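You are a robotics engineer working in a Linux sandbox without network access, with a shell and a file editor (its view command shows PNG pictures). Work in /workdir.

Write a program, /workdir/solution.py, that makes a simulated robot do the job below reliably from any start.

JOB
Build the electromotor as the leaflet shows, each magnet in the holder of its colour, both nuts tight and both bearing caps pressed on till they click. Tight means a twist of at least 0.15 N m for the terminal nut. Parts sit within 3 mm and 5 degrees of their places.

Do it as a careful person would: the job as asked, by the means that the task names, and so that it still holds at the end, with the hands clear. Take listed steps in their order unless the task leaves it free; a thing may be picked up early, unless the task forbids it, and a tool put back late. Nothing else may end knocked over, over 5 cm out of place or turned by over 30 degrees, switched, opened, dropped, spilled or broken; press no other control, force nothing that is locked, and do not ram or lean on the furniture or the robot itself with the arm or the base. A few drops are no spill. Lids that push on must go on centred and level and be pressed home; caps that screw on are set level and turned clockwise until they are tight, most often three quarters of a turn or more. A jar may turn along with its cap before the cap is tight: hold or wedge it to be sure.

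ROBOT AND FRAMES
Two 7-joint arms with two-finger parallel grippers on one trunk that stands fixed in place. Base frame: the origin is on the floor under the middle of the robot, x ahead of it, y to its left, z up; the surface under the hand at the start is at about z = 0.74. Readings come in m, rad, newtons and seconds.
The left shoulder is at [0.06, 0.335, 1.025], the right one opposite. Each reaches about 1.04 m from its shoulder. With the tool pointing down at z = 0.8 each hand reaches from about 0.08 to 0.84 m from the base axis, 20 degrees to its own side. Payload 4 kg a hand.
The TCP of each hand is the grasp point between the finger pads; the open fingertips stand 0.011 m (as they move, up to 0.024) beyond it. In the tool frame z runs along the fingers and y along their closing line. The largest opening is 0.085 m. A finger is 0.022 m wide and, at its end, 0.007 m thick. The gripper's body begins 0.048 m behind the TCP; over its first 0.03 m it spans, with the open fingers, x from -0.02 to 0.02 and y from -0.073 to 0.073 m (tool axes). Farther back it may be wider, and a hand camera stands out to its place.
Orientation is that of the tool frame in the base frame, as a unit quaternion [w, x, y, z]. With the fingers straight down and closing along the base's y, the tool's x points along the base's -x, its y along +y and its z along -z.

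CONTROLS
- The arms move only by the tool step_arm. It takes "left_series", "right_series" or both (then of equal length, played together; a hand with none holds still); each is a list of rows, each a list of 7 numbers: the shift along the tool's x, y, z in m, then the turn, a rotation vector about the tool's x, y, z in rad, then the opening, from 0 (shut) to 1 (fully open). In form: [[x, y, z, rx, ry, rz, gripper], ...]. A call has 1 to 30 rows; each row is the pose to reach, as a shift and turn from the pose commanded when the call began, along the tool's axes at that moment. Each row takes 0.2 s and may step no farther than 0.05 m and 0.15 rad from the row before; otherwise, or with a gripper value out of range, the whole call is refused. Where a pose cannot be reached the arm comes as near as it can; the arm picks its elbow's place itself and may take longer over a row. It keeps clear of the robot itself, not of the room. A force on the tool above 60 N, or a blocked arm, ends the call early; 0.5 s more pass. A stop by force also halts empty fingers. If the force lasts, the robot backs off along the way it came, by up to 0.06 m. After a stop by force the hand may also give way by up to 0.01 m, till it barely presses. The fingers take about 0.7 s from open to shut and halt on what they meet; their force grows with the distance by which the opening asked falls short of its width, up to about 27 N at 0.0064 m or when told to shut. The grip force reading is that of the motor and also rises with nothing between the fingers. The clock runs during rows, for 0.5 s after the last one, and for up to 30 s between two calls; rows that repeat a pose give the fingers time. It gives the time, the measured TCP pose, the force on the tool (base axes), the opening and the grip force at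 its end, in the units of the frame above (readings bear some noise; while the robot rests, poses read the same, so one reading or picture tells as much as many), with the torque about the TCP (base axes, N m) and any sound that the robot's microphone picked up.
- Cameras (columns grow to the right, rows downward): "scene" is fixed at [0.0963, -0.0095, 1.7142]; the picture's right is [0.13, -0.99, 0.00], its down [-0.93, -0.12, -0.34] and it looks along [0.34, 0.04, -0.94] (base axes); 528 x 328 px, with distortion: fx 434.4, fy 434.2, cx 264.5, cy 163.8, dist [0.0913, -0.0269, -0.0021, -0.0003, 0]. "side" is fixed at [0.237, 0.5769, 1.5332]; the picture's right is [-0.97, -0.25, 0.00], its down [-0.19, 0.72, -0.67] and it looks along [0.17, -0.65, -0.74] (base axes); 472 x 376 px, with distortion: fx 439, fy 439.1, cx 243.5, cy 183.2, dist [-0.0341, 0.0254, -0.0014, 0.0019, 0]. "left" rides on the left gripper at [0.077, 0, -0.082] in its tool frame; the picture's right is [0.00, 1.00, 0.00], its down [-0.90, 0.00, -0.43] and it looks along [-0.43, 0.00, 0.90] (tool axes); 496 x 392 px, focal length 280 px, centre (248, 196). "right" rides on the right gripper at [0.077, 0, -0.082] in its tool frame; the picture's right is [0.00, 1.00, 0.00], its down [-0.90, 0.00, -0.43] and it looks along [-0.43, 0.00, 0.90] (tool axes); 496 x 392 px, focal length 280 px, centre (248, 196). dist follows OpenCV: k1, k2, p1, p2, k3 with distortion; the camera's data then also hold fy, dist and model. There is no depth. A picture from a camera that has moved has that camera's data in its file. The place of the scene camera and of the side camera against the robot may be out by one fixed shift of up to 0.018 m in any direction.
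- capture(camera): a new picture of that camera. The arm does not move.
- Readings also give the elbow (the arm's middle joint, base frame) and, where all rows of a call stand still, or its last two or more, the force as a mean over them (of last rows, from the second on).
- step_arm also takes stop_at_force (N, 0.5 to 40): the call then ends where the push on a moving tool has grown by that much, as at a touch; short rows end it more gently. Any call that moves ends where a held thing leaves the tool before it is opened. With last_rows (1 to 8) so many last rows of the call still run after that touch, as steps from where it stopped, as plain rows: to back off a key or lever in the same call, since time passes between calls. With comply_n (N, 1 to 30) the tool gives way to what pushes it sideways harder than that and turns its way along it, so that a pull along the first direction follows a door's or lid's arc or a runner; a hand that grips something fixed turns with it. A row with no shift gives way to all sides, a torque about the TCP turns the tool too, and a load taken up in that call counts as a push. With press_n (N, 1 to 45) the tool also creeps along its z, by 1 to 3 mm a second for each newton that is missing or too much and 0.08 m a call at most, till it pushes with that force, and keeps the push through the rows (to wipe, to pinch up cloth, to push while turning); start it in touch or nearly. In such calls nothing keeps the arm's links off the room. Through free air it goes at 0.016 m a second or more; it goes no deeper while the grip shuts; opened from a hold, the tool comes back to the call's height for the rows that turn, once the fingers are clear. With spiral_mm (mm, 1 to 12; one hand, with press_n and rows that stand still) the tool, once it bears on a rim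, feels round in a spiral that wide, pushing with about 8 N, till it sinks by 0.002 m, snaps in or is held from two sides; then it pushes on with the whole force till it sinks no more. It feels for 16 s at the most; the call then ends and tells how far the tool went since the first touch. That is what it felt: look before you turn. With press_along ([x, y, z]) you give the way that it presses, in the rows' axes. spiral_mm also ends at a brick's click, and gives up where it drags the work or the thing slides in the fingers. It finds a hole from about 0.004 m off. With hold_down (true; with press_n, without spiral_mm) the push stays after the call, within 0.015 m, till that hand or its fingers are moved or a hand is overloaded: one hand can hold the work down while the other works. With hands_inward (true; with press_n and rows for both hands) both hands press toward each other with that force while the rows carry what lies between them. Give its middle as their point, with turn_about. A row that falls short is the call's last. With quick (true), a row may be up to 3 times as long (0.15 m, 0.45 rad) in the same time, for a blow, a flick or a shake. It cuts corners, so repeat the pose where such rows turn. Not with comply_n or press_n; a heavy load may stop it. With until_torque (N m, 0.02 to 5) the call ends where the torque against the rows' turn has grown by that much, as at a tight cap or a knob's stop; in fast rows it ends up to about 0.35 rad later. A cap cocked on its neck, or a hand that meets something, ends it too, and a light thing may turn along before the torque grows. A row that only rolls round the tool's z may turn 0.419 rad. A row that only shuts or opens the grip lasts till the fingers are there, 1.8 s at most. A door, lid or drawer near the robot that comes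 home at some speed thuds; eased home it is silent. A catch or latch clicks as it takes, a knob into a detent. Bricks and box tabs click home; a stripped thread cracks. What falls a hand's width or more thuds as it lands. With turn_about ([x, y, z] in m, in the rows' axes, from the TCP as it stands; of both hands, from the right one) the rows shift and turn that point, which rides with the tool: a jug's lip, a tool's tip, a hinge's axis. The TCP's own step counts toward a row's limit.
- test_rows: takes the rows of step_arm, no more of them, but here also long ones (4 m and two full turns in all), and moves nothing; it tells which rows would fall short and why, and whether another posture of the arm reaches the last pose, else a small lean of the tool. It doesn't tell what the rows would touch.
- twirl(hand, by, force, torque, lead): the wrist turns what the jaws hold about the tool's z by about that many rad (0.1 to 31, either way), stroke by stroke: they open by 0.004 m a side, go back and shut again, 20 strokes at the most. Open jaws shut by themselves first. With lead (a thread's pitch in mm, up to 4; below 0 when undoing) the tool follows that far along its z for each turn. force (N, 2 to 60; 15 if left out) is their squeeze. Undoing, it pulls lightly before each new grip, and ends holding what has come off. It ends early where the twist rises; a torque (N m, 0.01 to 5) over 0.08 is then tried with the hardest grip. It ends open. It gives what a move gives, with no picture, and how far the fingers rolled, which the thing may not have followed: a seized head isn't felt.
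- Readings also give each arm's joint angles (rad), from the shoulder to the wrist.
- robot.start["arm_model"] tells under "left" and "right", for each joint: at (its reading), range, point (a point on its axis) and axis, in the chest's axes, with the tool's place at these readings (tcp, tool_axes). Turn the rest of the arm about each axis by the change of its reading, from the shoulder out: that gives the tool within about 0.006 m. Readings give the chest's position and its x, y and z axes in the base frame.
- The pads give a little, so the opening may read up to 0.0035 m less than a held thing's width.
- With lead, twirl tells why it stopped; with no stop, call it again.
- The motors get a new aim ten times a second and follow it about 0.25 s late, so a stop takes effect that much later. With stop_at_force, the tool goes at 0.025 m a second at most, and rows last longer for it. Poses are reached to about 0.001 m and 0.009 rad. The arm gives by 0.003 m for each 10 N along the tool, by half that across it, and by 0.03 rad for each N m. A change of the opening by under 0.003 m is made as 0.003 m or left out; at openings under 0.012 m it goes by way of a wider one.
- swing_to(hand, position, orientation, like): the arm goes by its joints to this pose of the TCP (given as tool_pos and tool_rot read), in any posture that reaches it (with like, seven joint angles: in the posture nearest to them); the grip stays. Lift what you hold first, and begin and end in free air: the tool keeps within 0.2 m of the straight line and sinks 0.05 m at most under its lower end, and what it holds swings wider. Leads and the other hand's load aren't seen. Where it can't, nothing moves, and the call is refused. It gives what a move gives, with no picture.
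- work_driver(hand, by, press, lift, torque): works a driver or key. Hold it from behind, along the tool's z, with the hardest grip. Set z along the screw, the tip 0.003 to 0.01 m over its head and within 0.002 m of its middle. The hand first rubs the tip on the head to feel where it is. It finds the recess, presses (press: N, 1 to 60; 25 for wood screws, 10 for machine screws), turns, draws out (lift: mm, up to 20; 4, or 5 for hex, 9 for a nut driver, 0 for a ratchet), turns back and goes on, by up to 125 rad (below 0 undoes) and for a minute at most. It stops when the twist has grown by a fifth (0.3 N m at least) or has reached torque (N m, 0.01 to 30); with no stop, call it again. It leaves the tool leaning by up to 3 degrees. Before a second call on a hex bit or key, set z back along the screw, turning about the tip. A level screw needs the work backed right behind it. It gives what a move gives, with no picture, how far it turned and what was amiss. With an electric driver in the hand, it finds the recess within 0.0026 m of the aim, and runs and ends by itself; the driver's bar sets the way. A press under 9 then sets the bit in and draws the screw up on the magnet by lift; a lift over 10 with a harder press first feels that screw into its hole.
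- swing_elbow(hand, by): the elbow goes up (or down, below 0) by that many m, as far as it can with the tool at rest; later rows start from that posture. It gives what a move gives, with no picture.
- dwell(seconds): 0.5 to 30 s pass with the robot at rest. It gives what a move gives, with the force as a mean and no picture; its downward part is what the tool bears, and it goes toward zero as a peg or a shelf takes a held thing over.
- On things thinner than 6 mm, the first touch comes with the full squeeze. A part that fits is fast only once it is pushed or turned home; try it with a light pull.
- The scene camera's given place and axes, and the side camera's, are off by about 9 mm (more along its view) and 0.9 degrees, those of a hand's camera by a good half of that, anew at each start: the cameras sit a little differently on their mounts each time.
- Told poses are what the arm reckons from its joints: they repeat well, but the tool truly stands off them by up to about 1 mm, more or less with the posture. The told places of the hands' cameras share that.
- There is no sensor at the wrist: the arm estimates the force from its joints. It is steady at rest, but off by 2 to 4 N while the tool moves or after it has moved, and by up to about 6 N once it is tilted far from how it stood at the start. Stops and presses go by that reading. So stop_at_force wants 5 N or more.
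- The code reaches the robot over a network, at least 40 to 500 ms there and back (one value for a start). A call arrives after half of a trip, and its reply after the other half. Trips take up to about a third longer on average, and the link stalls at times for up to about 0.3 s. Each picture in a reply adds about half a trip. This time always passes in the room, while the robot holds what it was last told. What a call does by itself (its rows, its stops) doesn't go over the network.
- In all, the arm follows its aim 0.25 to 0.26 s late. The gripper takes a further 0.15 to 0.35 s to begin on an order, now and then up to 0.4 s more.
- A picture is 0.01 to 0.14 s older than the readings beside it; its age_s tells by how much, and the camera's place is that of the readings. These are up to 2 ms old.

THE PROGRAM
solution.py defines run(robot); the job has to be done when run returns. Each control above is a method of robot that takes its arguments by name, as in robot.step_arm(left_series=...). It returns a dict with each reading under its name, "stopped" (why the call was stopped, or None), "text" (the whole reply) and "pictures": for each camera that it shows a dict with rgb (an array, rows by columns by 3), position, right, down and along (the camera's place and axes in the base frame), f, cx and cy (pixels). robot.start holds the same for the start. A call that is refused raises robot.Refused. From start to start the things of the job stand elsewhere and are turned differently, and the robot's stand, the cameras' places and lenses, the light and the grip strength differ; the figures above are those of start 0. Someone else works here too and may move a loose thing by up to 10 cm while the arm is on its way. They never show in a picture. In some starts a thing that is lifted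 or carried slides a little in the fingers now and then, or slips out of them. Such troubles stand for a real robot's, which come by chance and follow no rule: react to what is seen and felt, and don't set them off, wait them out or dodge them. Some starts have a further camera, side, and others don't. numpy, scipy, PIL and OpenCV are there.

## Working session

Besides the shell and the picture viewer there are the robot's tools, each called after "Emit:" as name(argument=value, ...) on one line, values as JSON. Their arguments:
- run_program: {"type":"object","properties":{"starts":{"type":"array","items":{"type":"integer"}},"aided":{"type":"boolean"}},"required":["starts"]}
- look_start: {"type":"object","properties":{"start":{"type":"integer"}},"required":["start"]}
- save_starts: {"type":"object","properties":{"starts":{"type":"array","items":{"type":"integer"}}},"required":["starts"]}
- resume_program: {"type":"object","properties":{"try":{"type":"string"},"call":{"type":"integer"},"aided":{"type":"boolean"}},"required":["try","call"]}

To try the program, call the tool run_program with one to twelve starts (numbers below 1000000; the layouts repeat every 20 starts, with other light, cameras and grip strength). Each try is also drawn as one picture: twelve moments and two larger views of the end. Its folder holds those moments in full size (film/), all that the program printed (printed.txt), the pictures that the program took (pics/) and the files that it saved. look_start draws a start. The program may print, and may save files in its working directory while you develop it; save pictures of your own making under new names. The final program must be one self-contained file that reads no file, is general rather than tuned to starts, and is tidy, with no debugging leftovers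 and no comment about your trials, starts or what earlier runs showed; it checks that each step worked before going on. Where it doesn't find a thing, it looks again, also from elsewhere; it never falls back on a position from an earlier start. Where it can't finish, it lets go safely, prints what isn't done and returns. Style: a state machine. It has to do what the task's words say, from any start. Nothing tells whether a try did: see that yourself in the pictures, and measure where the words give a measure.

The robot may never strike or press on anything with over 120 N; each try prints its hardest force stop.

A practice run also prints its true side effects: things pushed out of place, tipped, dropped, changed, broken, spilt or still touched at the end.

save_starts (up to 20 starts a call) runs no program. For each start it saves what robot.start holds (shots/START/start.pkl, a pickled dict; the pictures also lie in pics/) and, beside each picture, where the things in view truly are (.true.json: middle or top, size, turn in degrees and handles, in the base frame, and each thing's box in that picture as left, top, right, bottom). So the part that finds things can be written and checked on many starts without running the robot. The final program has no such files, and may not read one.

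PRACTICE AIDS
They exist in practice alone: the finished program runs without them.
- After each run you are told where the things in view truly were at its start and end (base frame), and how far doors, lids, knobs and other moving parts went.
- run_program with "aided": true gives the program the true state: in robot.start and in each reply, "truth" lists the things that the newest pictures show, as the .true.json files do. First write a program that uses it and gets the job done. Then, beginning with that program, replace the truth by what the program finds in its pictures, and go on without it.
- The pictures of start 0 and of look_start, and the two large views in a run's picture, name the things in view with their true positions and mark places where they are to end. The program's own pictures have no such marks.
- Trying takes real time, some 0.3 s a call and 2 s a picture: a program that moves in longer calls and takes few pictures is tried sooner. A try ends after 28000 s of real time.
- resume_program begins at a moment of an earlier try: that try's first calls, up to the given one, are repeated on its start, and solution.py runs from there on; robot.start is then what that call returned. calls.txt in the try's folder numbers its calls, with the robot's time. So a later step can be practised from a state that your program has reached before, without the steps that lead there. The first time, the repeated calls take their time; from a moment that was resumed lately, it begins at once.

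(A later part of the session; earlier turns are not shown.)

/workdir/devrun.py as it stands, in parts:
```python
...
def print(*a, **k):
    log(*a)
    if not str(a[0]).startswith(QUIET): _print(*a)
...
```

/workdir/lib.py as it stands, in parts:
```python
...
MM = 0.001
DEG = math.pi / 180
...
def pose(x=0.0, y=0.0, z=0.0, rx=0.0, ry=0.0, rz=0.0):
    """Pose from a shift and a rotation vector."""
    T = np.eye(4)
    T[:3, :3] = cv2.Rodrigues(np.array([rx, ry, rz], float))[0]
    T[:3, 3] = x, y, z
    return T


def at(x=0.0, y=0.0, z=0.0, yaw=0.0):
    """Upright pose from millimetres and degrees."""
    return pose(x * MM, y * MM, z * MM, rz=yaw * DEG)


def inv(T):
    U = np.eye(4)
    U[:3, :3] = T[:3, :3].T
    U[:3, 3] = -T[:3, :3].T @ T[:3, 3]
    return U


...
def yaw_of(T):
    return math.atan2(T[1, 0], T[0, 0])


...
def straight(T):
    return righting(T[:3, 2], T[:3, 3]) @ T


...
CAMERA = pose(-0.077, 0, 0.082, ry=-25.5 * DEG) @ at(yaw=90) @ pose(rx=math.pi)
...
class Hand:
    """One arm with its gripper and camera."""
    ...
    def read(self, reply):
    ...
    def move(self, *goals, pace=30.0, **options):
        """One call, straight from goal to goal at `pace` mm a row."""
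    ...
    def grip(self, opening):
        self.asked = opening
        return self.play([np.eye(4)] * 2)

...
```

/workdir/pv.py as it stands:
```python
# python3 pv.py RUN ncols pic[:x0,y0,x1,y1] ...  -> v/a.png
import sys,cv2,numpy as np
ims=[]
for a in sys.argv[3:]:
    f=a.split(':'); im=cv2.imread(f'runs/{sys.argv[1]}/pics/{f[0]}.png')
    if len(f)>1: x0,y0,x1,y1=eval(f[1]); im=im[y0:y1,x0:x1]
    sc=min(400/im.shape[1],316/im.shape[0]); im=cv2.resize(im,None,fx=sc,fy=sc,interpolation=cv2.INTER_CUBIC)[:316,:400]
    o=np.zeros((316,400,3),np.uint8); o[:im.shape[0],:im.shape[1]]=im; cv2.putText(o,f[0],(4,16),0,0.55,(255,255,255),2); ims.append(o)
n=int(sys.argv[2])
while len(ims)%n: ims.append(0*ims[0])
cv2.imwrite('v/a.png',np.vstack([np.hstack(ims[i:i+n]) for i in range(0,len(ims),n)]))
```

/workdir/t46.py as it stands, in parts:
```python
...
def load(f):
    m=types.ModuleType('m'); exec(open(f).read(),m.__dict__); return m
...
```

Emit:
run_program(starts=[700,701,702,703,704,705,706,707,708,709,715,717])

```text
start 700: the program ran to its end; ended at 617 s after 288 calls; force stops 0; side effects: none; picture: runs/049_start700/film.png
truly, at the start (base frame, m): bearing post middle [0.34, 0.27, 0.789], turned -90.0 degrees; bearing post middle [0.34, 0.205, 0.789], turned -90.0 degrees; wound armature middle [0.51, -0.173, 0.787], turned 0.0 degrees; red magnet block middle [0.49, 0.275, 0.785], turned -90.0 degrees; blue magnet block middle [0.49, 0.2, 0.785], turned -90.0 degrees; brush holder middle [0.394, -0.115, 0.79], turned -90.0 degrees; brush holder middle [0.394, -0.17, 0.79], turned -90.0 degrees; bearing cap middle [0.41, 0.27, 0.772], turned -90.0 degrees; bearing cap middle [0.41, 0.205, 0.772], turned -90.0 degrees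; terminal nut middle [0.33, -0.23, 0.772], turned -90.0 degrees; terminal nut middle [0.395, -0.23, 0.772], turned -90.0 degrees; motor base middle [0.42, 0.035, 0.786], turned -90.0 degrees; electromotor board middle [0.425, 0.025, 0.765], turned -90.0 degrees; electromotor leaflet middle [0.727, -0.065, 0.873], turned -97.0 degrees
truly, at the end (base frame, m): bearing post middle [0.421, 0.09, 0.805], turned -90.0 degrees; bearing post middle [0.42, -0.023, 0.805], turned -90.0 degrees; wound armature middle [0.421, 0.036, 0.819], turned 0.0 degrees; red magnet block middle [0.394, 0.045, 0.815], turned -90.0 degrees; blue magnet block middle [0.446, 0.044, 0.815], turned -91.0 degrees; brush holder middle [0.39, -0.003, 0.806], turned -91.0 degrees; brush holder middle [0.451, -0.003, 0.806], turned 90.0 degrees; bearing cap middle [0.421, 0.09, 0.832], turned -90.0 degrees; bearing cap middle [0.42, -0.023, 0.832], turned -90.0 degrees; terminal nut middle [0.464, -0.003, 0.8], turned -178.0 degrees; terminal nut middle [0.376, -0.003, 0.8], turned -119.0 degrees; motor base middle [0.42, 0.035, 0.786], turned -90.0 degrees; electromotor board middle [0.425, 0.025, 0.765], turned -90.0 degrees; electromotor leaflet middle [0.727, -0.065, 0.873], turned -97.0 degrees

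start 701: the program ran to its end; ended at 682 s after 288 calls; force stops 0; side effects: none; picture: runs/049_start701/film.png
truly, at the start (base frame, m): bearing post middle [0.39, 0.17, 0.789], turned -90.0 degrees; bearing post middle [0.39, 0.105, 0.789], turned -90.0 degrees; wound armature middle [0.56, -0.273, 0.787], turned 0.0 degrees; red magnet block middle [0.54, 0.175, 0.785], turned -90.0 degrees; blue magnet block middle [0.54, 0.1, 0.785], turned -90.0 degrees; brush holder middle [0.444, -0.215, 0.79], turned -90.0 degrees; brush holder middle [0.444, -0.27, 0.79], turned -90.0 degrees; bearing cap middle [0.46, 0.17, 0.772], turned -90.0 degrees; bearing cap middle [0.46, 0.105, 0.772], turned -90.0 degrees; terminal nut middle [0.38, -0.33, 0.772], turned -90.0 degrees; terminal nut middle [0.445, -0.33, 0.772], turned -90.0 degrees; motor base middle [0.47, -0.065, 0.786], turned -90.0 degrees; electromotor board middle [0.475, -0.075, 0.765], turned -90.0 degrees; electromotor leaflet middle [0.793, -0.076, 0.873], turned -105.0 degrees
truly, at the end (base frame, m): bearing post middle [0.471, -0.01, 0.805], turned -90.0 degrees; bearing post middle [0.47, -0.123, 0.805], turned -90.0 degrees; wound armature middle [0.471, -0.064, 0.819], turned 0.0 degrees; red magnet block middle [0.445, -0.055, 0.815], turned -91.0 degrees; blue magnet block middle [0.497, -0.056, 0.815], turned -90.0 degrees; brush holder middle [0.44, -0.104, 0.806], turned -90.0 degrees; brush holder middle [0.5, -0.103, 0.806], turned 90.0 degrees; bearing cap middle [0.471, -0.01, 0.832], turned -90.0 degrees; bearing cap middle [0.47, -0.123, 0.832], turned -90.0 degrees; terminal nut middle [0.514, -0.103, 0.8], turned -157.0 degrees; terminal nut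 middle [0.426, -0.103, 0.8], turned -101.0 degrees; motor base middle [0.47, -0.065, 0.786], turned -90.0 degrees; electromotor board middle [0.475, -0.075, 0.765], turned -90.0 degrees; electromotor leaflet middle [0.793, -0.076, 0.873], turned -105.0 degrees

start 702: the program ran to its end; ended at 733 s after 322 calls; force stops 0; side effects: none; picture: runs/049_start702/film.png
truly, at the start (base frame, m): bearing post middle [0.39, 0.22, 0.789], turned -90.0 degrees; bearing post middle [0.39, 0.155, 0.789], turned -90.0 degrees; wound armature middle [0.56, -0.223, 0.787], turned 0.0 degrees; red magnet block middle [0.54, 0.225, 0.785], turned -90.0 degrees; blue magnet block middle [0.54, 0.15, 0.785], turned -90.0 degrees; brush holder middle [0.444, -0.165, 0.79], turned -90.0 degrees; brush holder middle [0.444, -0.22, 0.79], turned -90.0 degrees; bearing cap middle [0.46, 0.22, 0.772], turned -90.0 degrees; bearing cap middle [0.46, 0.155, 0.772], turned -90.0 degrees; terminal nut middle [0.38, -0.28, 0.772], turned -90.0 degrees; terminal nut middle [0.445, -0.28, 0.772], turned -90.0 degrees; motor base middle [0.47, -0.015, 0.786], turned -90.0 degrees; electromotor board middle [0.475, -0.025, 0.765], turned -90.0 degrees; electromotor leaflet middle [0.785, 0.06, 0.873], turned -100.0 degrees
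truly, at the end (base frame, m): bearing post middle [0.471, 0.04, 0.805], turned -91.0 degrees; bearing post middle [0.47, -0.073, 0.805], turned -91.0 degrees; wound armature middle [0.471, -0.013, 0.819], turned -1.0 degrees; red magnet block middle [0.444, -0.005, 0.815], turned -90.0 degrees; blue magnet block middle [0.496, -0.005, 0.815], turned -90.0 degrees; brush holder middle [0.44, -0.053, 0.806], turned -90.0 degrees; brush holder middle [0.5, -0.054, 0.806], turned 90.0 degrees; bearing cap middle [0.471, 0.04, 0.832], turned -91.0 degrees; bearing cap middle [0.47, -0.073, 0.832], turned -91.0 degrees; terminal nut middle [0.514, -0.053, 0.8], turned -149.0 degrees; terminal nut middle [0.426, -0.053, 0.8], turned -100.0 degrees; motor base middle [0.47, -0.015, 0.786], turned -90.0 degrees; electromotor board middle [0.475, -0.025, 0.765], turned -90.0 degrees; electromotor leaflet middle [0.785, 0.06, 0.873], turned -100.0 degrees
trouble: the right hand met something on its way

start 703: the program ran to its end; ended at 612 s after 288 calls; force stops 0; side effects: none; picture: runs/049_start703/film.png
truly, at the start (base frame, m): bearing post middle [0.34, 0.27, 0.789], turned -90.0 degrees; bearing post middle [0.34, 0.205, 0.789], turned -90.0 degrees; wound armature middle [0.51, -0.173, 0.787], turned 0.0 degrees; red magnet block middle [0.49, 0.275, 0.785], turned -90.0 degrees; blue magnet block middle [0.49, 0.2, 0.785], turned -90.0 degrees; brush holder middle [0.394, -0.115, 0.79], turned -90.0 degrees; brush holder middle [0.394, -0.17, 0.79], turned -90.0 degrees; bearing cap middle [0.41, 0.27, 0.772], turned -90.0 degrees; bearing cap middle [0.41, 0.205, 0.772], turned -90.0 degrees; terminal nut middle [0.33,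 -0.23, 0.772], turned -90.0 degrees; terminal nut middle [0.395, -0.23, 0.772], turned -90.0 degrees; electromotor leaflet middle [0.732, 0.142, 0.873], turned -101.0 degrees; motor base middle [0.42, 0.035, 0.786], turned -90.0 degrees; electromotor board middle [0.425, 0.025, 0.765], turned -90.0 degrees
truly, at the end (base frame, m): bearing post middle [0.421, 0.09, 0.805], turned -90.0 degrees; bearing post middle [0.42, -0.023, 0.805], turned -90.0 degrees; wound armature middle [0.421, 0.037, 0.819], turned 0.0 degrees; red magnet block middle [0.394, 0.045, 0.815], turned -91.0 degrees; blue magnet block middle [0.446, 0.045, 0.815], turned -91.0 degrees; brush holder middle [0.39, -0.003, 0.806], turned -91.0 degrees; brush holder middle [0.45, -0.003, 0.806], turned 90.0 degrees; bearing cap middle [0.421, 0.09, 0.832], turned -90.0 degrees; bearing cap middle [0.42, -0.023, 0.832], turned -90.0 degrees; terminal nut middle [0.464, -0.003, 0.8], turned -177.0 degrees; terminal nut middle [0.376, -0.003, 0.8], turned -100.0 degrees; motor base middle [0.42, 0.035, 0.786], turned -90.0 degrees; electromotor board middle [0.425, 0.025, 0.765], turned -90.0 degrees; electromotor leaflet middle [0.732, 0.142, 0.873], turned -101.0 degrees

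start 704: the program ran to its end; ended at 740 s after 315 calls; force stops 0; side effects: none; picture: runs/049_start704/film.png
truly, at the start (base frame, m): bearing post middle [0.44, 0.32, 0.789], turned -90.0 degrees; bearing post middle [0.44, 0.255, 0.789], turned -90.0 degrees; wound armature middle [0.61, -0.123, 0.787], turned 0.0 degrees; red magnet block middle [0.59, 0.325, 0.785], turned -90.0 degrees; blue magnet block middle [0.59, 0.25, 0.785], turned -90.0 degrees; brush holder middle [0.494, -0.065, 0.79], turned -90.0 degrees; brush holder middle [0.494, -0.12, 0.79], turned -90.0 degrees; bearing cap middle [0.51, 0.32, 0.772], turned -90.0 degrees; bearing cap middle [0.51, 0.255, 0.772], turned -90.0 degrees; terminal nut middle [0.43, -0.18, 0.772], turned -90.0 degrees; terminal nut middle [0.495, -0.18, 0.772], turned -90.0 degrees; motor base middle [0.52, 0.085, 0.786], turned -90.0 degrees; electromotor board middle [0.525, 0.075, 0.765], turned -90.0 degrees; electromotor leaflet middle [0.812, 0.033, 0.873], turned -87.0 degrees
truly, at the end (base frame, m): bearing post middle [0.52, 0.14, 0.805], turned -90.0 degrees; bearing post middle [0.521, 0.027, 0.805], turned -90.0 degrees; wound armature middle [0.521, 0.087, 0.819], turned 0.0 degrees; red magnet block middle [0.494, 0.095, 0.815], turned -89.0 degrees; blue magnet block middle [0.546, 0.095, 0.815], turned -90.0 degrees; brush holder middle [0.49, 0.048, 0.806], turned -90.0 degrees; brush holder middle [0.551, 0.048, 0.806], turned 91.0 degrees; bearing cap middle [0.52, 0.14, 0.832], turned -90.0 degrees; bearing cap middle [0.521, 0.027, 0.832], turned -90.0 degrees; terminal nut middle [0.564, 0.047, 0.8], turned -164.0 degrees; terminal nut middle [0.476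, 0.047, 0.8], turned -111.0 degrees; motor base middle [0.52, 0.085, 0.786], turned -90.0 degrees; electromotor board middle [0.525, 0.075, 0.765], turned -90.0 degrees; electromotor leaflet middle [0.812, 0.033, 0.873], turned -87.0 degrees
trouble: the right hand met something on its way

start 705: the program ran to its end; ended at 655 s after 288 calls; force stops 0; side effects: none; picture: runs/049_start705/film.png
truly, at the start (base frame, m): bearing post middle [0.34, 0.22, 0.789], turned -90.0 degrees; bearing post middle [0.34, 0.155, 0.789], turned -90.0 degrees; wound armature middle [0.51, -0.223, 0.787], turned 0.0 degrees; red magnet block middle [0.49, 0.225, 0.785], turned -90.0 degrees; blue magnet block middle [0.49, 0.15, 0.785], turned -90.0 degrees; brush holder middle [0.394, -0.165, 0.79], turned -90.0 degrees; brush holder middle [0.394, -0.22, 0.79], turned -90.0 degrees; bearing cap middle [0.41, 0.22, 0.772], turned -90.0 degrees; bearing cap middle [0.41, 0.155, 0.772], turned -90.0 degrees; terminal nut middle [0.33, -0.28, 0.772], turned -90.0 degrees; terminal nut middle [0.395, -0.28, 0.772], turned -90.0 degrees; electromotor leaflet middle [0.704, 0.101, 0.873], turned -93.0 degrees; motor base middle [0.42, -0.015, 0.786], turned -90.0 degrees; electromotor board middle [0.425, -0.025, 0.765], turned -90.0 degrees
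truly, at the end (base frame, m): bearing post middle [0.42, 0.04, 0.805], turned -90.0 degrees; bearing post middle [0.42, -0.073, 0.805], turned -90.0 degrees; wound armature middle [0.42, -0.013, 0.819], turned 0.0 degrees; red magnet block middle [0.394, -0.006, 0.815], turned -90.0 degrees; blue magnet block middle [0.446, -0.005, 0.815], turned -90.0 degrees; brush holder middle [0.39, -0.054, 0.806], turned -89.0 degrees; brush holder middle [0.451, -0.053, 0.806], turned 91.0 degrees; bearing cap middle [0.42, 0.04, 0.832], turned -90.0 degrees; bearing cap middle [0.42, -0.073, 0.832], turned -90.0 degrees; terminal nut middle [0.464, -0.053, 0.8], turned -163.0 degrees; terminal nut middle [0.376, -0.053, 0.8], turned -117.0 degrees; electromotor leaflet middle [0.704, 0.101, 0.873], turned -93.0 degrees; motor base middle [0.42, -0.015, 0.786], turned -90.0 degrees; electromotor board middle [0.425, -0.025, 0.765], turned -90.0 degrees

start 706: the program ran to its end; ended at 841 s after 378 calls; force stops 0; side effects: none; picture: runs/049_start706/film.png
truly, at the start (base frame, m): bearing post middle [0.34, 0.27, 0.789], turned -90.0 degrees; bearing post middle [0.34, 0.205, 0.789], turned -90.0 degrees; wound armature middle [0.51, -0.173, 0.787], turned 0.0 degrees; red magnet block middle [0.49, 0.275, 0.785], turned -90.0 degrees; blue magnet block middle [0.49, 0.2, 0.785], turned -90.0 degrees; brush holder middle [0.394, -0.115, 0.79], turned -90.0 degrees; brush holder middle [0.394, -0.17, 0.79], turned -90.0 degrees; bearing cap middle [0.41, 0.27, 0.772], turned -90.0 degrees; bearing cap middle [0.41, 0.205, 0.772], turned -90.0 degrees; terminal nut middle [0.33, -0.23, 0.772], turned -90.0 degrees; terminal nut middle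 [0.395, -0.23, 0.772], turned -90.0 degrees; motor base middle [0.42, 0.035, 0.786], turned -90.0 degrees; electromotor board middle [0.425, 0.025, 0.765], turned -90.0 degrees; electromotor leaflet middle [0.7, 0.084, 0.873], turned -91.0 degrees
truly, at the end (base frame, m): bearing post middle [0.42, 0.089, 0.805], turned -90.0 degrees; bearing post middle [0.421, -0.023, 0.805], turned -90.0 degrees; wound armature middle [0.421, 0.037, 0.819], turned 0.0 degrees; red magnet block middle [0.394, 0.045, 0.815], turned 91.0 degrees; blue magnet block middle [0.446, 0.045, 0.815], turned -90.0 degrees; brush holder middle [0.391, -0.003, 0.806], turned -90.0 degrees; brush holder middle [0.45, -0.003, 0.806], turned 91.0 degrees; bearing cap middle [0.42, 0.089, 0.832], turned -90.0 degrees; bearing cap middle [0.421, -0.023, 0.832], turned -90.0 degrees; terminal nut middle [0.464, -0.003, 0.8], turned 180.0 degrees; terminal nut middle [0.376, -0.003, 0.8], turned -94.0 degrees; motor base middle [0.42, 0.035, 0.786], turned -90.0 degrees; electromotor board middle [0.425, 0.025, 0.765], turned -90.0 degrees; electromotor leaflet middle [0.7, 0.084, 0.873], turned -91.0 degrees
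trouble: the left arm was stopped: stopped in row 4 (left hand): the held thing left the tool; the commanded pose is now the measured one
trouble: the left arm was stopped: stopped in row 5 (left hand): the held thing left the tool; the commanded pose is now the measured one

start 707: the program ran to its end; ended at 659 s after 301 calls; force stops 0; side effects: none; picture: runs/049_start707/film.png
truly, at the start (base frame, m): bearing post middle [0.39, 0.22, 0.789], turned -90.0 degrees; bearing post middle [0.39, 0.155, 0.789], turned -90.0 degrees; wound armature middle [0.56, -0.223, 0.787], turned 0.0 degrees; red magnet block middle [0.54, 0.225, 0.785], turned -90.0 degrees; blue magnet block middle [0.54, 0.15, 0.785], turned -90.0 degrees; brush holder middle [0.444, -0.165, 0.79], turned -90.0 degrees; brush holder middle [0.444, -0.22, 0.79], turned -90.0 degrees; bearing cap middle [0.46, 0.22, 0.772], turned -90.0 degrees; bearing cap middle [0.46, 0.155, 0.772], turned -90.0 degrees; terminal nut middle [0.38, -0.28, 0.772], turned -90.0 degrees; terminal nut middle [0.445, -0.28, 0.772], turned -90.0 degrees; motor base middle [0.47, -0.015, 0.786], turned -90.0 degrees; electromotor board middle [0.475, -0.025, 0.765], turned -90.0 degrees; electromotor leaflet middle [0.793, 0.054, 0.873], turned -79.0 degrees
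truly, at the end (base frame, m): bearing post middle [0.47, 0.04, 0.805], turned -90.0 degrees; bearing post middle [0.47, -0.073, 0.805], turned -89.0 degrees; wound armature middle [0.469, -0.014, 0.819], turned 0.0 degrees; red magnet block middle [0.444, -0.006, 0.815], turned -90.0 degrees; blue magnet block middle [0.496, -0.005, 0.815], turned -90.0 degrees; brush holder middle [0.44, -0.054, 0.806], turned -89.0 degrees; brush holder middle [0.5, -0.053, 0.806], turned 91.0 degrees; bearing cap middle [0.47, 0.04, 0.832], turned -90.0 degrees; bearing cap middle [0.47, -0.073, 0.832], turned -89.0 degrees; terminal nut middle [0.514, -0.053, 0.8], turned -153.0 degrees; terminal nut middle [0.426, -0.053, 0.8], turned -114.0 degrees; motor base middle [0.47, -0.015, 0.786], turned -90.0 degrees; electromotor board middle [0.475, -0.025, 0.765], turned -90.0 degrees; electromotor leaflet middle [0.793, 0.054, 0.873], turned -79.0 degrees
trouble: the blue magnet does not go into its seat

start 708: the program ran to its end; ended at 636 s after 294 calls; force stops 0; side effects: none; picture: runs/049_start708/film.png
truly, at the start (base frame, m): bearing post middle [0.34, 0.27, 0.789], turned -90.0 degrees; bearing post middle [0.34, 0.205, 0.789], turned -90.0 degrees; wound armature middle [0.51, -0.173, 0.787], turned 0.0 degrees; red magnet block middle [0.49, 0.275, 0.785], turned -90.0 degrees; blue magnet block middle [0.49, 0.2, 0.785], turned -90.0 degrees; brush holder middle [0.394, -0.115, 0.79], turned -90.0 degrees; brush holder middle [0.394, -0.17, 0.79], turned -90.0 degrees; bearing cap middle [0.41, 0.27, 0.772], turned -90.0 degrees; bearing cap middle [0.41, 0.205, 0.772], turned -90.0 degrees; terminal nut middle [0.33, -0.23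, 0.772], turned -90.0 degrees; terminal nut middle [0.395, -0.23, 0.772], turned -90.0 degrees; motor base middle [0.42, 0.035, 0.786], turned -90.0 degrees; electromotor board middle [0.425, 0.025, 0.765], turned -90.0 degrees; electromotor leaflet middle [0.739, -0.034, 0.873], turned -90.0 degrees
truly, at the end (base frame, m): bearing post middle [0.42, 0.09, 0.805], turned -90.0 degrees; bearing post middle [0.42, -0.023, 0.805], turned -90.0 degrees; wound armature middle [0.42, 0.037, 0.819], turned 0.0 degrees; red magnet block middle [0.394, 0.045, 0.815], turned -90.0 degrees; blue magnet block middle [0.446, 0.045, 0.815], turned -90.0 degrees; brush holder middle [0.39, -0.004, 0.806], turned -90.0 degrees; brush holder middle [0.45, -0.003, 0.806], turned 90.0 degrees; bearing cap middle [0.42, 0.09, 0.832], turned -90.0 degrees; bearing cap middle [0.42, -0.023, 0.832], turned -90.0 degrees; terminal nut middle [0.464, -0.003, 0.8], turned 179.0 degrees; terminal nut middle [0.376, -0.003, 0.8], turned -117.0 degrees; motor base middle [0.42, 0.035, 0.786], turned -90.0 degrees; electromotor board middle [0.425, 0.025, 0.765], turned -90.0 degrees; electromotor leaflet middle [0.739, -0.034, 0.873], turned -90.0 degrees

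start 709: the program ran to its end; ended at 647 s after 286 calls; force stops 0; side effects: none; picture: runs/049_start709/film.png
truly, at the start (base frame, m): bearing post middle [0.39, 0.27, 0.789], turned -90.0 degrees; bearing post middle [0.39, 0.205, 0.789], turned -90.0 degrees; wound armature middle [0.56, -0.173, 0.787], turned 0.0 degrees; red magnet block middle [0.54, 0.275, 0.785], turned -90.0 degrees; blue magnet block middle [0.54, 0.2, 0.785], turned -90.0 degrees; brush holder middle [0.444, -0.115, 0.79], turned -90.0 degrees; brush holder middle [0.444, -0.17, 0.79], turned -90.0 degrees; bearing cap middle [0.46, 0.27, 0.772], turned -90.0 degrees; bearing cap middle [0.46, 0.205, 0.772], turned -90.0 degrees; terminal nut middle [0.38, -0.23, 0.772], turned -90.0 degrees; terminal nut middle [0.445, -0.23, 0.772], turned -90.0 degrees; motor base middle [0.47, 0.035, 0.786], turned -90.0 degrees; electromotor board middle [0.475, 0.025, 0.765], turned -90.0 degrees; electromotor leaflet middle [0.764, 0.112, 0.873], turned -90.0 degrees
truly, at the end (base frame, m): bearing post middle [0.47, 0.09, 0.805], turned -90.0 degrees; bearing post middle [0.471, -0.023, 0.805], turned -90.0 degrees; wound armature middle [0.471, 0.036, 0.819], turned 0.0 degrees; red magnet block middle [0.445, 0.045, 0.815], turned -89.0 degrees; blue magnet block middle [0.497, 0.045, 0.815], turned -90.0 degrees; brush holder middle [0.441, -0.003, 0.806], turned -89.0 degrees; brush holder middle [0.501, -0.003, 0.806], turned 89.0 degrees; bearing cap middle [0.47, 0.09, 0.832], turned -90.0 degrees; bearing cap middle [0.471, -0.023, 0.832], turned -90.0 degrees; terminal nut middle [0.515, -0.003, 0.8], turned -177.0 degrees; terminal nut middle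 [0.427, -0.003, 0.8], turned -117.0 degrees; motor base middle [0.471, 0.035, 0.786], turned -90.0 degrees; electromotor board middle [0.475, 0.025, 0.765], turned -90.0 degrees; electromotor leaflet middle [0.764, 0.112, 0.873], turned -90.0 degrees

start 715: the program ran to its end; ended at 760 s after 292 calls; force stops 0; side effects: none; picture: runs/049_start715/film.png
truly, at the start (base frame, m): bearing post middle [0.34, 0.37, 0.789], turned -90.0 degrees; bearing post middle [0.34, 0.305, 0.789], turned -90.0 degrees; wound armature middle [0.51, -0.073, 0.787], turned 0.0 degrees; red magnet block middle [0.49, 0.375, 0.785], turned -90.0 degrees; blue magnet block middle [0.49, 0.3, 0.785], turned -90.0 degrees; brush holder middle [0.394, -0.015, 0.79], turned -90.0 degrees; brush holder middle [0.394, -0.07, 0.79], turned -90.0 degrees; bearing cap middle [0.41, 0.37, 0.772], turned -90.0 degrees; bearing cap middle [0.41, 0.305, 0.772], turned -90.0 degrees; terminal nut middle [0.33, -0.13, 0.772], turned -90.0 degrees; terminal nut middle [0.395, -0.13, 0.772], turned -90.0 degrees; motor base middle [0.42, 0.135, 0.786], turned -90.0 degrees; electromotor board middle [0.425, 0.125, 0.765], turned -90.0 degrees; electromotor leaflet middle [0.743, 0.059, 0.873], turned -106.0 degrees
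truly, at the end (base frame, m): bearing post middle [0.42, 0.19, 0.805], turned -90.0 degrees; bearing post middle [0.421, 0.076, 0.805], turned -90.0 degrees; wound armature middle [0.421, 0.137, 0.819], turned 0.0 degrees; red magnet block middle [0.394, 0.145, 0.815], turned -90.0 degrees; blue magnet block middle [0.446, 0.145, 0.815], turned -90.0 degrees; brush holder middle [0.39, 0.097, 0.806], turned -91.0 degrees; brush holder middle [0.451, 0.096, 0.806], turned 90.0 degrees; bearing cap middle [0.42, 0.19, 0.832], turned -90.0 degrees; bearing cap middle [0.421, 0.076, 0.832], turned -90.0 degrees; terminal nut middle [0.464, 0.097, 0.8], turned 175.0 degrees; terminal nut middle [0.376, 0.097, 0.8], turned -131.0 degrees; motor base middle [0.42, 0.135, 0.786], turned -90.0 degrees; electromotor board middle [0.425, 0.125, 0.765], turned -90.0 degrees; electromotor leaflet middle [0.743, 0.059, 0.873], turned -106.0 degrees

start 717: the program ran to its end; ended at 728 s after 289 calls; force stops 0; side effects: none; picture: runs/049_start717/film.png
truly, at the start (base frame, m): bearing post middle [0.39, 0.37, 0.789], turned -90.0 degrees; bearing post middle [0.39, 0.305, 0.789], turned -90.0 degrees; wound armature middle [0.56, -0.073, 0.787], turned 0.0 degrees; red magnet block middle [0.54, 0.375, 0.785], turned -90.0 degrees; blue magnet block middle [0.54, 0.3, 0.785], turned -90.0 degrees; brush holder middle [0.444, -0.015, 0.79], turned -90.0 degrees; brush holder middle [0.444, -0.07, 0.79], turned -90.0 degrees; bearing cap middle [0.46, 0.37, 0.772], turned -90.0 degrees; bearing cap middle [0.46, 0.305, 0.772], turned -90.0 degrees; terminal nut middle [0.38, -0.13, 0.772], turned -90.0 degrees; terminal nut middle [0.445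, -0.13, 0.772], turned -90.0 degrees; motor base middle [0.47, 0.135, 0.786], turned -90.0 degrees; electromotor board middle [0.475, 0.125, 0.765], turned -90.0 degrees
truly, at the end (base frame, m): bearing post middle [0.47, 0.189, 0.805], turned -90.0 degrees; bearing post middle [0.471, 0.077, 0.805], turned -90.0 degrees; wound armature middle [0.471, 0.136, 0.819], turned 0.0 degrees; red magnet block middle [0.444, 0.144, 0.815], turned -89.0 degrees; blue magnet block middle [0.496, 0.145, 0.815], turned -90.0 degrees; brush holder middle [0.441, 0.097, 0.806], turned -90.0 degrees; brush holder middle [0.501, 0.097, 0.806], turned 90.0 degrees; bearing cap middle [0.47, 0.189, 0.832], turned -90.0 degrees; bearing cap middle [0.471, 0.077, 0.832], turned -90.0 degrees; terminal nut middle [0.514, 0.097, 0.8], turned 166.0 degrees; terminal nut middle [0.426, 0.097, 0.8], turned -97.0 degrees; motor base middle [0.47, 0.135, 0.786], turned -90.0 degrees; electromotor board middle [0.475, 0.125, 0.765], turned -90.0 degrees; electromotor leaflet middle [0.79, 0.217, 0.873], turned -106.0 degrees
```

```bash
cd /workdir; cat > t48.py <<'E'
import glob,json,numpy as np,os,sys
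exec(open('/workdir/lib.py').read())
np.set_printoptions(precision=2,suppress=True)
run,bx,by,a,b=sys.argv[1],*map(float,sys.argv[2:6])
C=[l.split() for l in open(f'runs/{run}/calls.txt')]; caps=[c for c in C if c[3]=='capture']
F=[f for f in sorted(glob.glob(f'runs/{run}/pics/*.json')) if not os.path.basename(f).startswith('000')]
out=[]
for f,c in zip(F,caps):
    if not a<=int(c[0])<=b: continue
    d=json.load(open(f)); T=np.eye(4); T[:3,:3]=np.c_[d['right'],d['down'],d['along']]; T[:3,3]=d['position']
    H=inv(at(bx,by,765))@T@inv(CAMERA)
    out.append(f"{os.path.basename(f)[:5]} c{c[0]} {(H[:3,3]*1e3).round().astype(int).tolist()} {round(yaw_of(straight(H))/DEG)}")
print(' | '.join(out))
E
echo 702; python3 t48.py 049_start702 470 -15 28 260; echo 704;  python3 t48.py 049_start704 520 85 28 260; echo 707; python3 t48.py 049_start707 470 -15 265 301
```

```text
702
037_l c29 [-79, 171, 111] 180 | 040_l c32 [-79, 169, 46] -180 | 043_l c34 [-79, 169, 46] -180 | 048_l c38 [1, -58, 86] -178 | 052_l c41 [1, -58, 73] -178 | 057_l c45 [1, -58, 106] -178 | 060_l c47 [-79, 235, 112] -179 | 064_l c50 [-78, 234, 46] -180 | 066_l c52 [-78, 234, 46] -180 | 071_l c56 [1, 54, 86] -177 | 075_l c59 [2, 54, 69] -178 | 080_l c63 [-2, 54, 102] -178 | 084_r c66 [-32, -150, 112] 179 | 087_r c69 [-32, -151, 27] 180 | 090_r c71 [-32, -151, 27] 180 | 094_r c75 [-36, -39, 76] -179 | 100_r c80 [-36, -40, 84] 180 | 104_r c83 [-32, -206, 113] -179 | 107_r c86 [-32, -206, 27] 180 | 109_r c88 [-32, -206, 28] 180 | 115_r c93 [36, -40, 76] 0 | 118_r c95 [37, -39, 77] 0 | 123_r c100 [36, -39, 85] 0 | 128_r c104 [-25, -266, 113] -179 | 132_r c107 [-25, -266, 32] -165 | 134_r c109 [-25, -266, 32] -165 | 138_r c113 [-43, -39, 81] -150 | 183_r c149 [-44, -39, 103] -175 | 185_r c151 [-90, -266, 111] -165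 | 188_r c154 [-90, -266, 32] -179 | 190_r c156 [-90, -266, 32] -179 | 195_r c160 [44, -40, 80] 150 | 222_r c184 [26, -45, 200] 180 | 224_r c186 [43, -39, 111] 97 | 227_r c189 [43, -39, 112] -33 | 230_r c191 [43, -39, 111] -148 | 233_r c194 [44, -40, 61] 148 | 235_r c196 [44, -39, 61] 148 | 267_r c224 [44, -39, 100] -167 | 269_r c226 [90, -201, 111] -90 | 272_r c229 [90, -201, 39] -90 | 274_r c231 [90, -202, 39] -90 | 278_r c235 [1, 8, 99] -90 | 283_r c240 [0, 9, 111] -91 | 287_l c243 [-8, 169, 110] 90 | 290_l c246 [-9, 169, 27] 89 | 292_l c248 [-8, 169, 27] 89 | 296_l c252 [1, -58, 102] 89 | 303_l c259 [0, -59, 132] 89
704
037_l c29 [-79, 171, 113] 180 | 040_l c32 [-79, 171, 46] 180 | 043_l c34 [-79, 171, 46] 180 | 048_l c38 [0, -56, 87] 180 | 054_l c43 [0, -58, 100] -180 | 057_l c45 [-78, 236, 113] -180 | 061_l c48 [-78, 236, 47] 180 | 063_l c50 [-78, 236, 46] 180 | 068_l c54 [0, 56, 85] 180 | 075_l c59 [1, 56, 100] -180 | 078_r c62 [-33, -151, 113] 179 | 082_r c65 [-33, -150, 27] -180 | 084_r c67 [-32, -150, 28] -180 | 089_r c71 [-37, -40, 77] -180 | 095_r c76 [-36, -38, 84] -180 | 099_r c79 [-33, -206, 113] -180 | 103_r c82 [-32, -205, 27] 180 | 105_r c84 [-32, -205, 27] 180 | 111_r c89 [36, -38, 76] 0 | 117_r c94 [36, -37, 82] 0 | 122_r c98 [-24, -266, 113] -166 | 125_r c101 [-24, -266, 31] -164 | 128_r c103 [-24, -266, 31] -164 | 132_r c107 [-43, -38, 81] -150 | 157_r c127 [-20, -42, 200] -180 | 159_r c129 [-50, -38, 112] 108 | 163_r c132 [-50, -38, 112] -22 | 165_r c134 [-50, -38, 113] -137 | 169_r c137 [-43, -39, 63] -168 | 171_r c139 [-43, -38, 63] -168 | 212_r c173 [-44, -38, 100] 172 | 214_r c175 [-91, -265, 113] -150 | 217_r c178 [-90, -266, 31] -165 | 219_r c180 [-90, -266, 32] -165 | 223_r c184 [44, -38, 80] 150 | 265_r c220 [45, -38, 103] -180 | 267_r c222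 [90, -200, 111] -90 | 270_r c225 [90, -200, 39] -90 | 272_r c227 [90, -200, 39] -90 | 277_r c231 [0, 9, 98] -90 | 282_r c236 [0, 10, 108] -90 | 285_l c239 [-10, 171, 111] 90 | 288_l c242 [-9, 172, 26] 90 | 290_l c244 [-9, 171, 27] 90 | 295_l c248 [0, -56, 102] 90 | 302_l c255 [0, -56, 130] 90 | 304_l c257 [-9, 235, 110] 89 | 306_l c259 [-9, 236, 27] 91
707
310_l c266 [74, 165, 46] 180 | 312_l c268 [74, 165, 46] 180 | 316_l c272 [30, 10, 99] -180 | 318_l c274 [28, 9, 96] -180 | 321_l c277 [29, 10, 77] -180 | 328_l c283 [27, 10, 95] -180 | 330_l c285 [30, 8, 98] 180 | 335_l c290 [30, 10, 116] 180 | 337_l c292 [-1, -1, 168] -105 | 340_l c295 [-1, 0, 168] 25 | 342_l c297 [-2, 0, 167] 139
```

```bash
cd /workdir && for r in 702:160:184 704:107:127 700:100:145; do IFS=: read s a b <<< "$r"; echo $s; awk -v a=$a -v b=$b 'NR>1&&$1>=a&&$1<=b{printf "%s:%.1f%s ", $1,$2-p,substr($4,1,1)} {p=$2}' runs/049_start$s/calls.txt; echo; done; ls runs/049_start702; python3 pv.py 049_start702 4 190_right:100,100,396,340 195_right:100,100,396,340 230_right:100,60,396,300 235_right:100,100,396,340; cp v/a.png v/b.png; python3 pv.py 049_start704 4 128_right:100,100,396,340 132_right:100,100,396,340 165_right:100,60,396,300 171_right:100,100,396,340; python3 -c "
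import cv2,numpy as np; cv2.imwrite('v/a.png',np.vstack([cv2.imread('v/b.png'),cv2.imread('v/a.png')]))"
```

```text
702
160:0.1c 161:2.9s 162:2.2s 163:4.2s 164:3.0s 165:4.6s 166:3.0s 167:5.3s 168:3.0s 169:4.8s 170:3.0s 171:5.3s 172:3.7s 173:6.3s 174:3.0s 175:1.9s 176:1.0s 177:4.4s 178:3.0s 179:2.2s 180:1.1s 181:1.0s 182:1.2s 183:2.7s 184:0.1c 
704
107:0.2c 108:3.0s 109:2.2s 110:4.4s 111:3.8s 112:5.5s 113:3.3s 114:5.2s 115:3.3s 116:5.3s 117:3.3s 118:2.3s 119:1.0s 120:4.7s 121:3.4s 122:2.3s 123:1.1s 124:1.0s 125:1.3s 126:2.4s 127:0.2c 
700
100:3.6s 101:0.1c 102:1.7s 103:0.1c 104:1.5s 105:2.4s 106:2.0s 107:0.1c 108:2.8s 109:2.2s 110:4.5s 111:2.9s 112:4.6s 113:2.9s 114:4.5s 115:2.9s 116:4.8s 117:3.0s 118:4.9s 119:2.9s 120:4.3s 121:2.9s 122:4.5s 123:2.9s 124:4.5s 125:3.0s 126:4.5s 127:2.9s 128:4.5s 129:2.9s 130:4.5s 131:3.5s 132:4.3s 133:2.9s 134:4.8s 135:2.9s 136:4.5s 137:3.0s 138:1.6s 139:2.8s 140:11.9t 141:1.0s 142:1.2s 143:0.1c 144:3.2s 145:0.1c 
calls.txt
film
film.png
pics
printed.txt
solution.py
```

View /workdir/v/a.png

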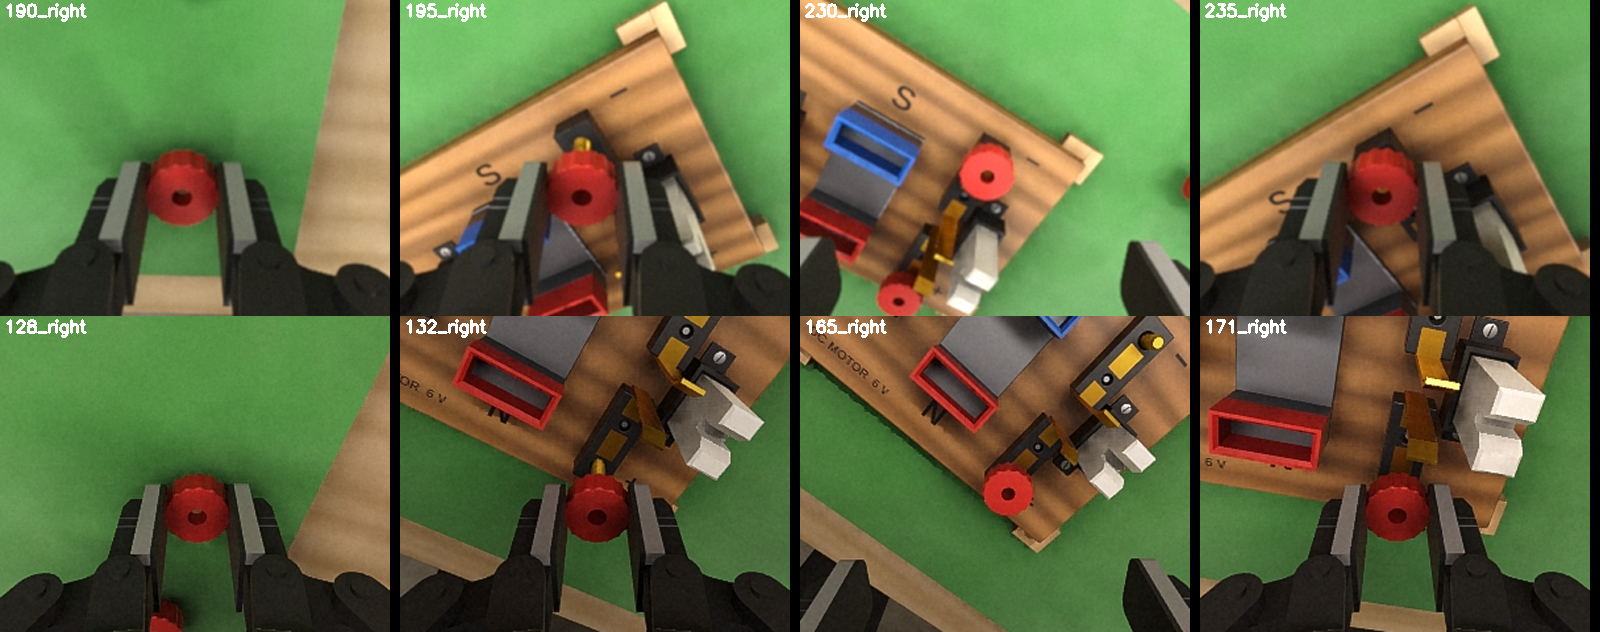

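```bash
cd /workdir && cat > solution.py <<'E'
def run(robot):
    print("\n".join(l for l in robot.start["text"].splitlines() if not l.startswith(("left", "chest"))))
    print(robot.start.get("stopped"))
E
```

```text
(no output)
```

Emit:
resume_program(try="049_start704", call=123, aided=true)

```text
start 704: the program ran to its end; ended at 237 s after 0 calls; force stops 0; side effects: none; picture: runs/050_start704/film.png
truly, at the start (base frame, m): bearing post middle [0.44, 0.32, 0.789], turned -90.0 degrees; bearing post middle [0.44, 0.255, 0.789], turned -90.0 degrees; wound armature middle [0.61, -0.123, 0.787], turned 0.0 degrees; red magnet block middle [0.59, 0.325, 0.785], turned -90.0 degrees; blue magnet block middle [0.59, 0.25, 0.785], turned -90.0 degrees; brush holder middle [0.494, -0.065, 0.79], turned -90.0 degrees; brush holder middle [0.494, -0.12, 0.79], turned -90.0 degrees; bearing cap middle [0.51, 0.32, 0.772], turned -90.0 degrees; bearing cap middle [0.51, 0.255, 0.772], turned -90.0 degrees; terminal nut middle [0.43, -0.18, 0.772], turned -90.0 degrees; terminal nut middle [0.495, -0.18, 0.772], turned -90.0 degrees; motor base middle [0.52, 0.085, 0.786], turned -90.0 degrees; electromotor board middle [0.525, 0.075, 0.765], turned -90.0 degrees; electromotor leaflet middle [0.812, 0.033, 0.873], turned -87.0 degrees
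truly, at the end (base frame, m): bearing post middle [0.521, 0.14, 0.805], turned -90.0 degrees; bearing post middle [0.521, 0.027, 0.805], turned -90.0 degrees; wound armature middle [0.61, -0.123, 0.787], turned 0.0 degrees; red magnet block middle [0.59, 0.325, 0.785], turned -90.0 degrees; blue magnet block middle [0.59, 0.25, 0.785], turned -90.0 degrees; brush holder middle [0.491, 0.047, 0.806], turned -90.0 degrees; brush holder middle [0.551, 0.048, 0.806], turned 91.0 degrees; bearing cap middle [0.51, 0.32, 0.772], turned -90.0 degrees; bearing cap middle [0.51, 0.255, 0.772], turned -90.0 degrees; terminal nut middle [0.43, -0.18, 0.772], turned -90.0 degrees; terminal nut middle [0.477, 0.047, 0.803], turned 55.0 degrees; motor base middle [0.521, 0.085, 0.786], turned -90.0 degrees; electromotor board middle [0.525, 0.075, 0.765], turned -90.0 degrees; electromotor leaflet middle [0.812, 0.033, 0.873], turned -87.0 degrees
t: 236.7
right_tool_pos: [0.4792, 0.0435, 0.8258]
right_tool_rot: [0.0, 0.876, -0.482, 0.006]
right_force: [1.9, -1.7, 1.2]
right_moment: [0.31, 0.33, 0.05]
right_opening: 0.0304
right_grip_force: 0.1
right_joint angles: [1.194, 0.956, 0.915, 1.401, -0.773, 1.157, -1.19]
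right_elbow: [0.1951, -0.0109, 1.263]
right joints allow a turn about the tool's z of: [2.094, -5.411]
None
```

Emit:
resume_program(try="049_start704", call=121, aided=true)

```text
start 704: the program ran to its end; ended at 233 s after 0 calls; force stops 0; side effects: dcm nut is still touched; picture: runs/051_start704/film.png
truly, at the start (base frame, m): bearing post middle [0.44, 0.32, 0.789], turned -90.0 degrees; bearing post middle [0.44, 0.255, 0.789], turned -90.0 degrees; wound armature middle [0.61, -0.123, 0.787], turned 0.0 degrees; red magnet block middle [0.59, 0.325, 0.785], turned -90.0 degrees; blue magnet block middle [0.59, 0.25, 0.785], turned -90.0 degrees; brush holder middle [0.494, -0.065, 0.79], turned -90.0 degrees; brush holder middle [0.494, -0.12, 0.79], turned -90.0 degrees; bearing cap middle [0.51, 0.32, 0.772], turned -90.0 degrees; bearing cap middle [0.51, 0.255, 0.772], turned -90.0 degrees; terminal nut middle [0.43, -0.18, 0.772], turned -90.0 degrees; terminal nut middle [0.495, -0.18, 0.772], turned -90.0 degrees; motor base middle [0.52, 0.085, 0.786], turned -90.0 degrees; electromotor board middle [0.525, 0.075, 0.765], turned -90.0 degrees; electromotor leaflet middle [0.812, 0.033, 0.873], turned -87.0 degrees
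truly, at the end (base frame, m): bearing post middle [0.52, 0.14, 0.805], turned -89.0 degrees; bearing post middle [0.521, 0.027, 0.805], turned -90.0 degrees; wound armature middle [0.61, -0.123, 0.787], turned 0.0 degrees; red magnet block middle [0.59, 0.325, 0.785], turned -90.0 degrees; blue magnet block middle [0.59, 0.25, 0.785], turned -90.0 degrees; brush holder middle [0.491, 0.047, 0.806], turned -90.0 degrees; brush holder middle [0.551, 0.047, 0.806], turned 91.0 degrees; bearing cap middle [0.51, 0.32, 0.772], turned -90.0 degrees; bearing cap middle [0.51, 0.255, 0.772], turned -90.0 degrees; terminal nut middle [0.43, -0.18, 0.772], turned -90.0 degrees; terminal nut middle [0.477, 0.046, 0.804], turned 55.0 degrees; motor base middle [0.52, 0.085, 0.786], turned -90.0 degrees; electromotor board middle [0.525, 0.075, 0.765], turned -90.0 degrees; electromotor leaflet middle [0.812, 0.033, 0.873], turned -87.0 degrees
t: 233.3
right_tool_pos: [0.4751, 0.0492, 0.8263]
right_tool_rot: [0.002, 0.876, -0.482, -0.001]
right_force: [-5.0, 1.8, 0.3]
right_moment: [0.19, 0.17, 0.03]
right_opening: 0.0231
right_grip_force: 21.5
right_joint angles: [1.196, 0.96, 0.913, 1.389, -0.778, 1.173, -1.196]
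right_elbow: [0.1941, -0.0099, 1.262]
right joints allow a turn about the tool's z of: [2.094, -5.411]
None
```

```bash
cd /workdir && cp solution.clean049.bak solution.py && cmp solution.py lib.py && echo restored
```

```text
restored
```

```bash
cd /workdir && cat lib.py > solution.py && cat >> solution.py <<'E'

def run(robot):
    np.set_printoptions(precision=1, suppress=True)
    h = Hand(robot, "right", [])
    stud = at(476.5, 47, 826)
    def show(name, r):
        print(name, r["t"], (h.pose[:3, 3] - stud[:3, 3]) / MM, "tilt", h.pose[:2, 2] / DEG, "yaw", round(yaw_of(h.pose) / DEG), "F", r["right_force"], round(h.opening, 1), r.get("stopped"))
    show("start", robot.start)
    show("open", h.grip(30.4))
    show("still", h.grip(30.4))
    for k in range(2):
        goal = stud @ pose(rz=yaw_of(h.pose))
        show("feel", h.move(goal, stop_at_force=9))
        show("still", h.grip(30.4))
E
```

```text
(no output)
```

Emit:
resume_program(try="049_start704", call=121, aided=true)

```text
start 704: the program ran to its end; ended at 241 s after 6 calls; force stops 0; side effects: none; picture: runs/052_start704/film.png
truly, at the start (base frame, m): bearing post middle [0.44, 0.32, 0.789], turned -90.0 degrees; bearing post middle [0.44, 0.255, 0.789], turned -90.0 degrees; wound armature middle [0.61, -0.123, 0.787], turned 0.0 degrees; red magnet block middle [0.59, 0.325, 0.785], turned -90.0 degrees; blue magnet block middle [0.59, 0.25, 0.785], turned -90.0 degrees; brush holder middle [0.494, -0.065, 0.79], turned -90.0 degrees; brush holder middle [0.494, -0.12, 0.79], turned -90.0 degrees; bearing cap middle [0.51, 0.32, 0.772], turned -90.0 degrees; bearing cap middle [0.51, 0.255, 0.772], turned -90.0 degrees; terminal nut middle [0.43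, -0.18, 0.772], turned -90.0 degrees; terminal nut middle [0.495, -0.18, 0.772], turned -90.0 degrees; motor base middle [0.52, 0.085, 0.786], turned -90.0 degrees; electromotor board middle [0.525, 0.075, 0.765], turned -90.0 degrees; electromotor leaflet middle [0.812, 0.033, 0.873], turned -87.0 degrees
truly, at the end (base frame, m): bearing post middle [0.521, 0.14, 0.805], turned -90.0 degrees; bearing post middle [0.521, 0.027, 0.805], turned -90.0 degrees; wound armature middle [0.61, -0.123, 0.787], turned 0.0 degrees; red magnet block middle [0.59, 0.325, 0.785], turned -90.0 degrees; blue magnet block middle [0.59, 0.25, 0.785], turned -90.0 degrees; brush holder middle [0.491, 0.047, 0.806], turned -90.0 degrees; brush holder middle [0.551, 0.048, 0.806], turned 91.0 degrees; bearing cap middle [0.51, 0.32, 0.772], turned -90.0 degrees; bearing cap middle [0.51, 0.255, 0.772], turned -90.0 degrees; terminal nut middle [0.43, -0.18, 0.772], turned -90.0 degrees; terminal nut middle [0.477, 0.047, 0.803], turned 55.0 degrees; motor base middle [0.521, 0.085, 0.786], turned -90.0 degrees; electromotor board middle [0.525, 0.075, 0.765], turned -90.0 degrees; electromotor leaflet middle [0.812, 0.033, 0.873], turned -87.0 degrees
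start 233.3 [-1.4  2.2  0.3] tilt [0.2 0.1] yaw 122 F [-5.0, 1.8, 0.3] 23.1 None
open 235.6 [-1.1  1.7 -0. ] tilt [0.1 0.1] yaw 122 F [0.4, 0.4, -0.6] 30.4 None
still 236.7 [-1.1  1.7  0.1] tilt [0.1 0.1] yaw 122 F [0.4, 0.2, -0.6] 30.4 None
feel 237.7 [ 2.6 -3.8 -0.9] tilt [-0.   0.4] yaw 122 F [0.5, 0.9, 0.7] 30.4 None
still 238.8 [ 2.6 -3.7 -0.8] tilt [-0.1  0.6] yaw 122 F [0.5, 0.8, 0.6] 30.4 None
feel 239.8 [-0.4  0.   0.4] tilt [-0.4 -0.2] yaw 122 F [0.6, 0.1, 0.1] 30.4 None
still 240.8 [-0.3 -0.1  0.4] tilt [-0.4 -0.2] yaw 122 F [0.8, 0.3, -0.2] 30.4 None
```

```bash
cd /workdir && cp solution.py probe1.py.txt && cp solution.clean049.bak solution.py && cmp solution.py lib.py && echo restored
```

```text
restored
```

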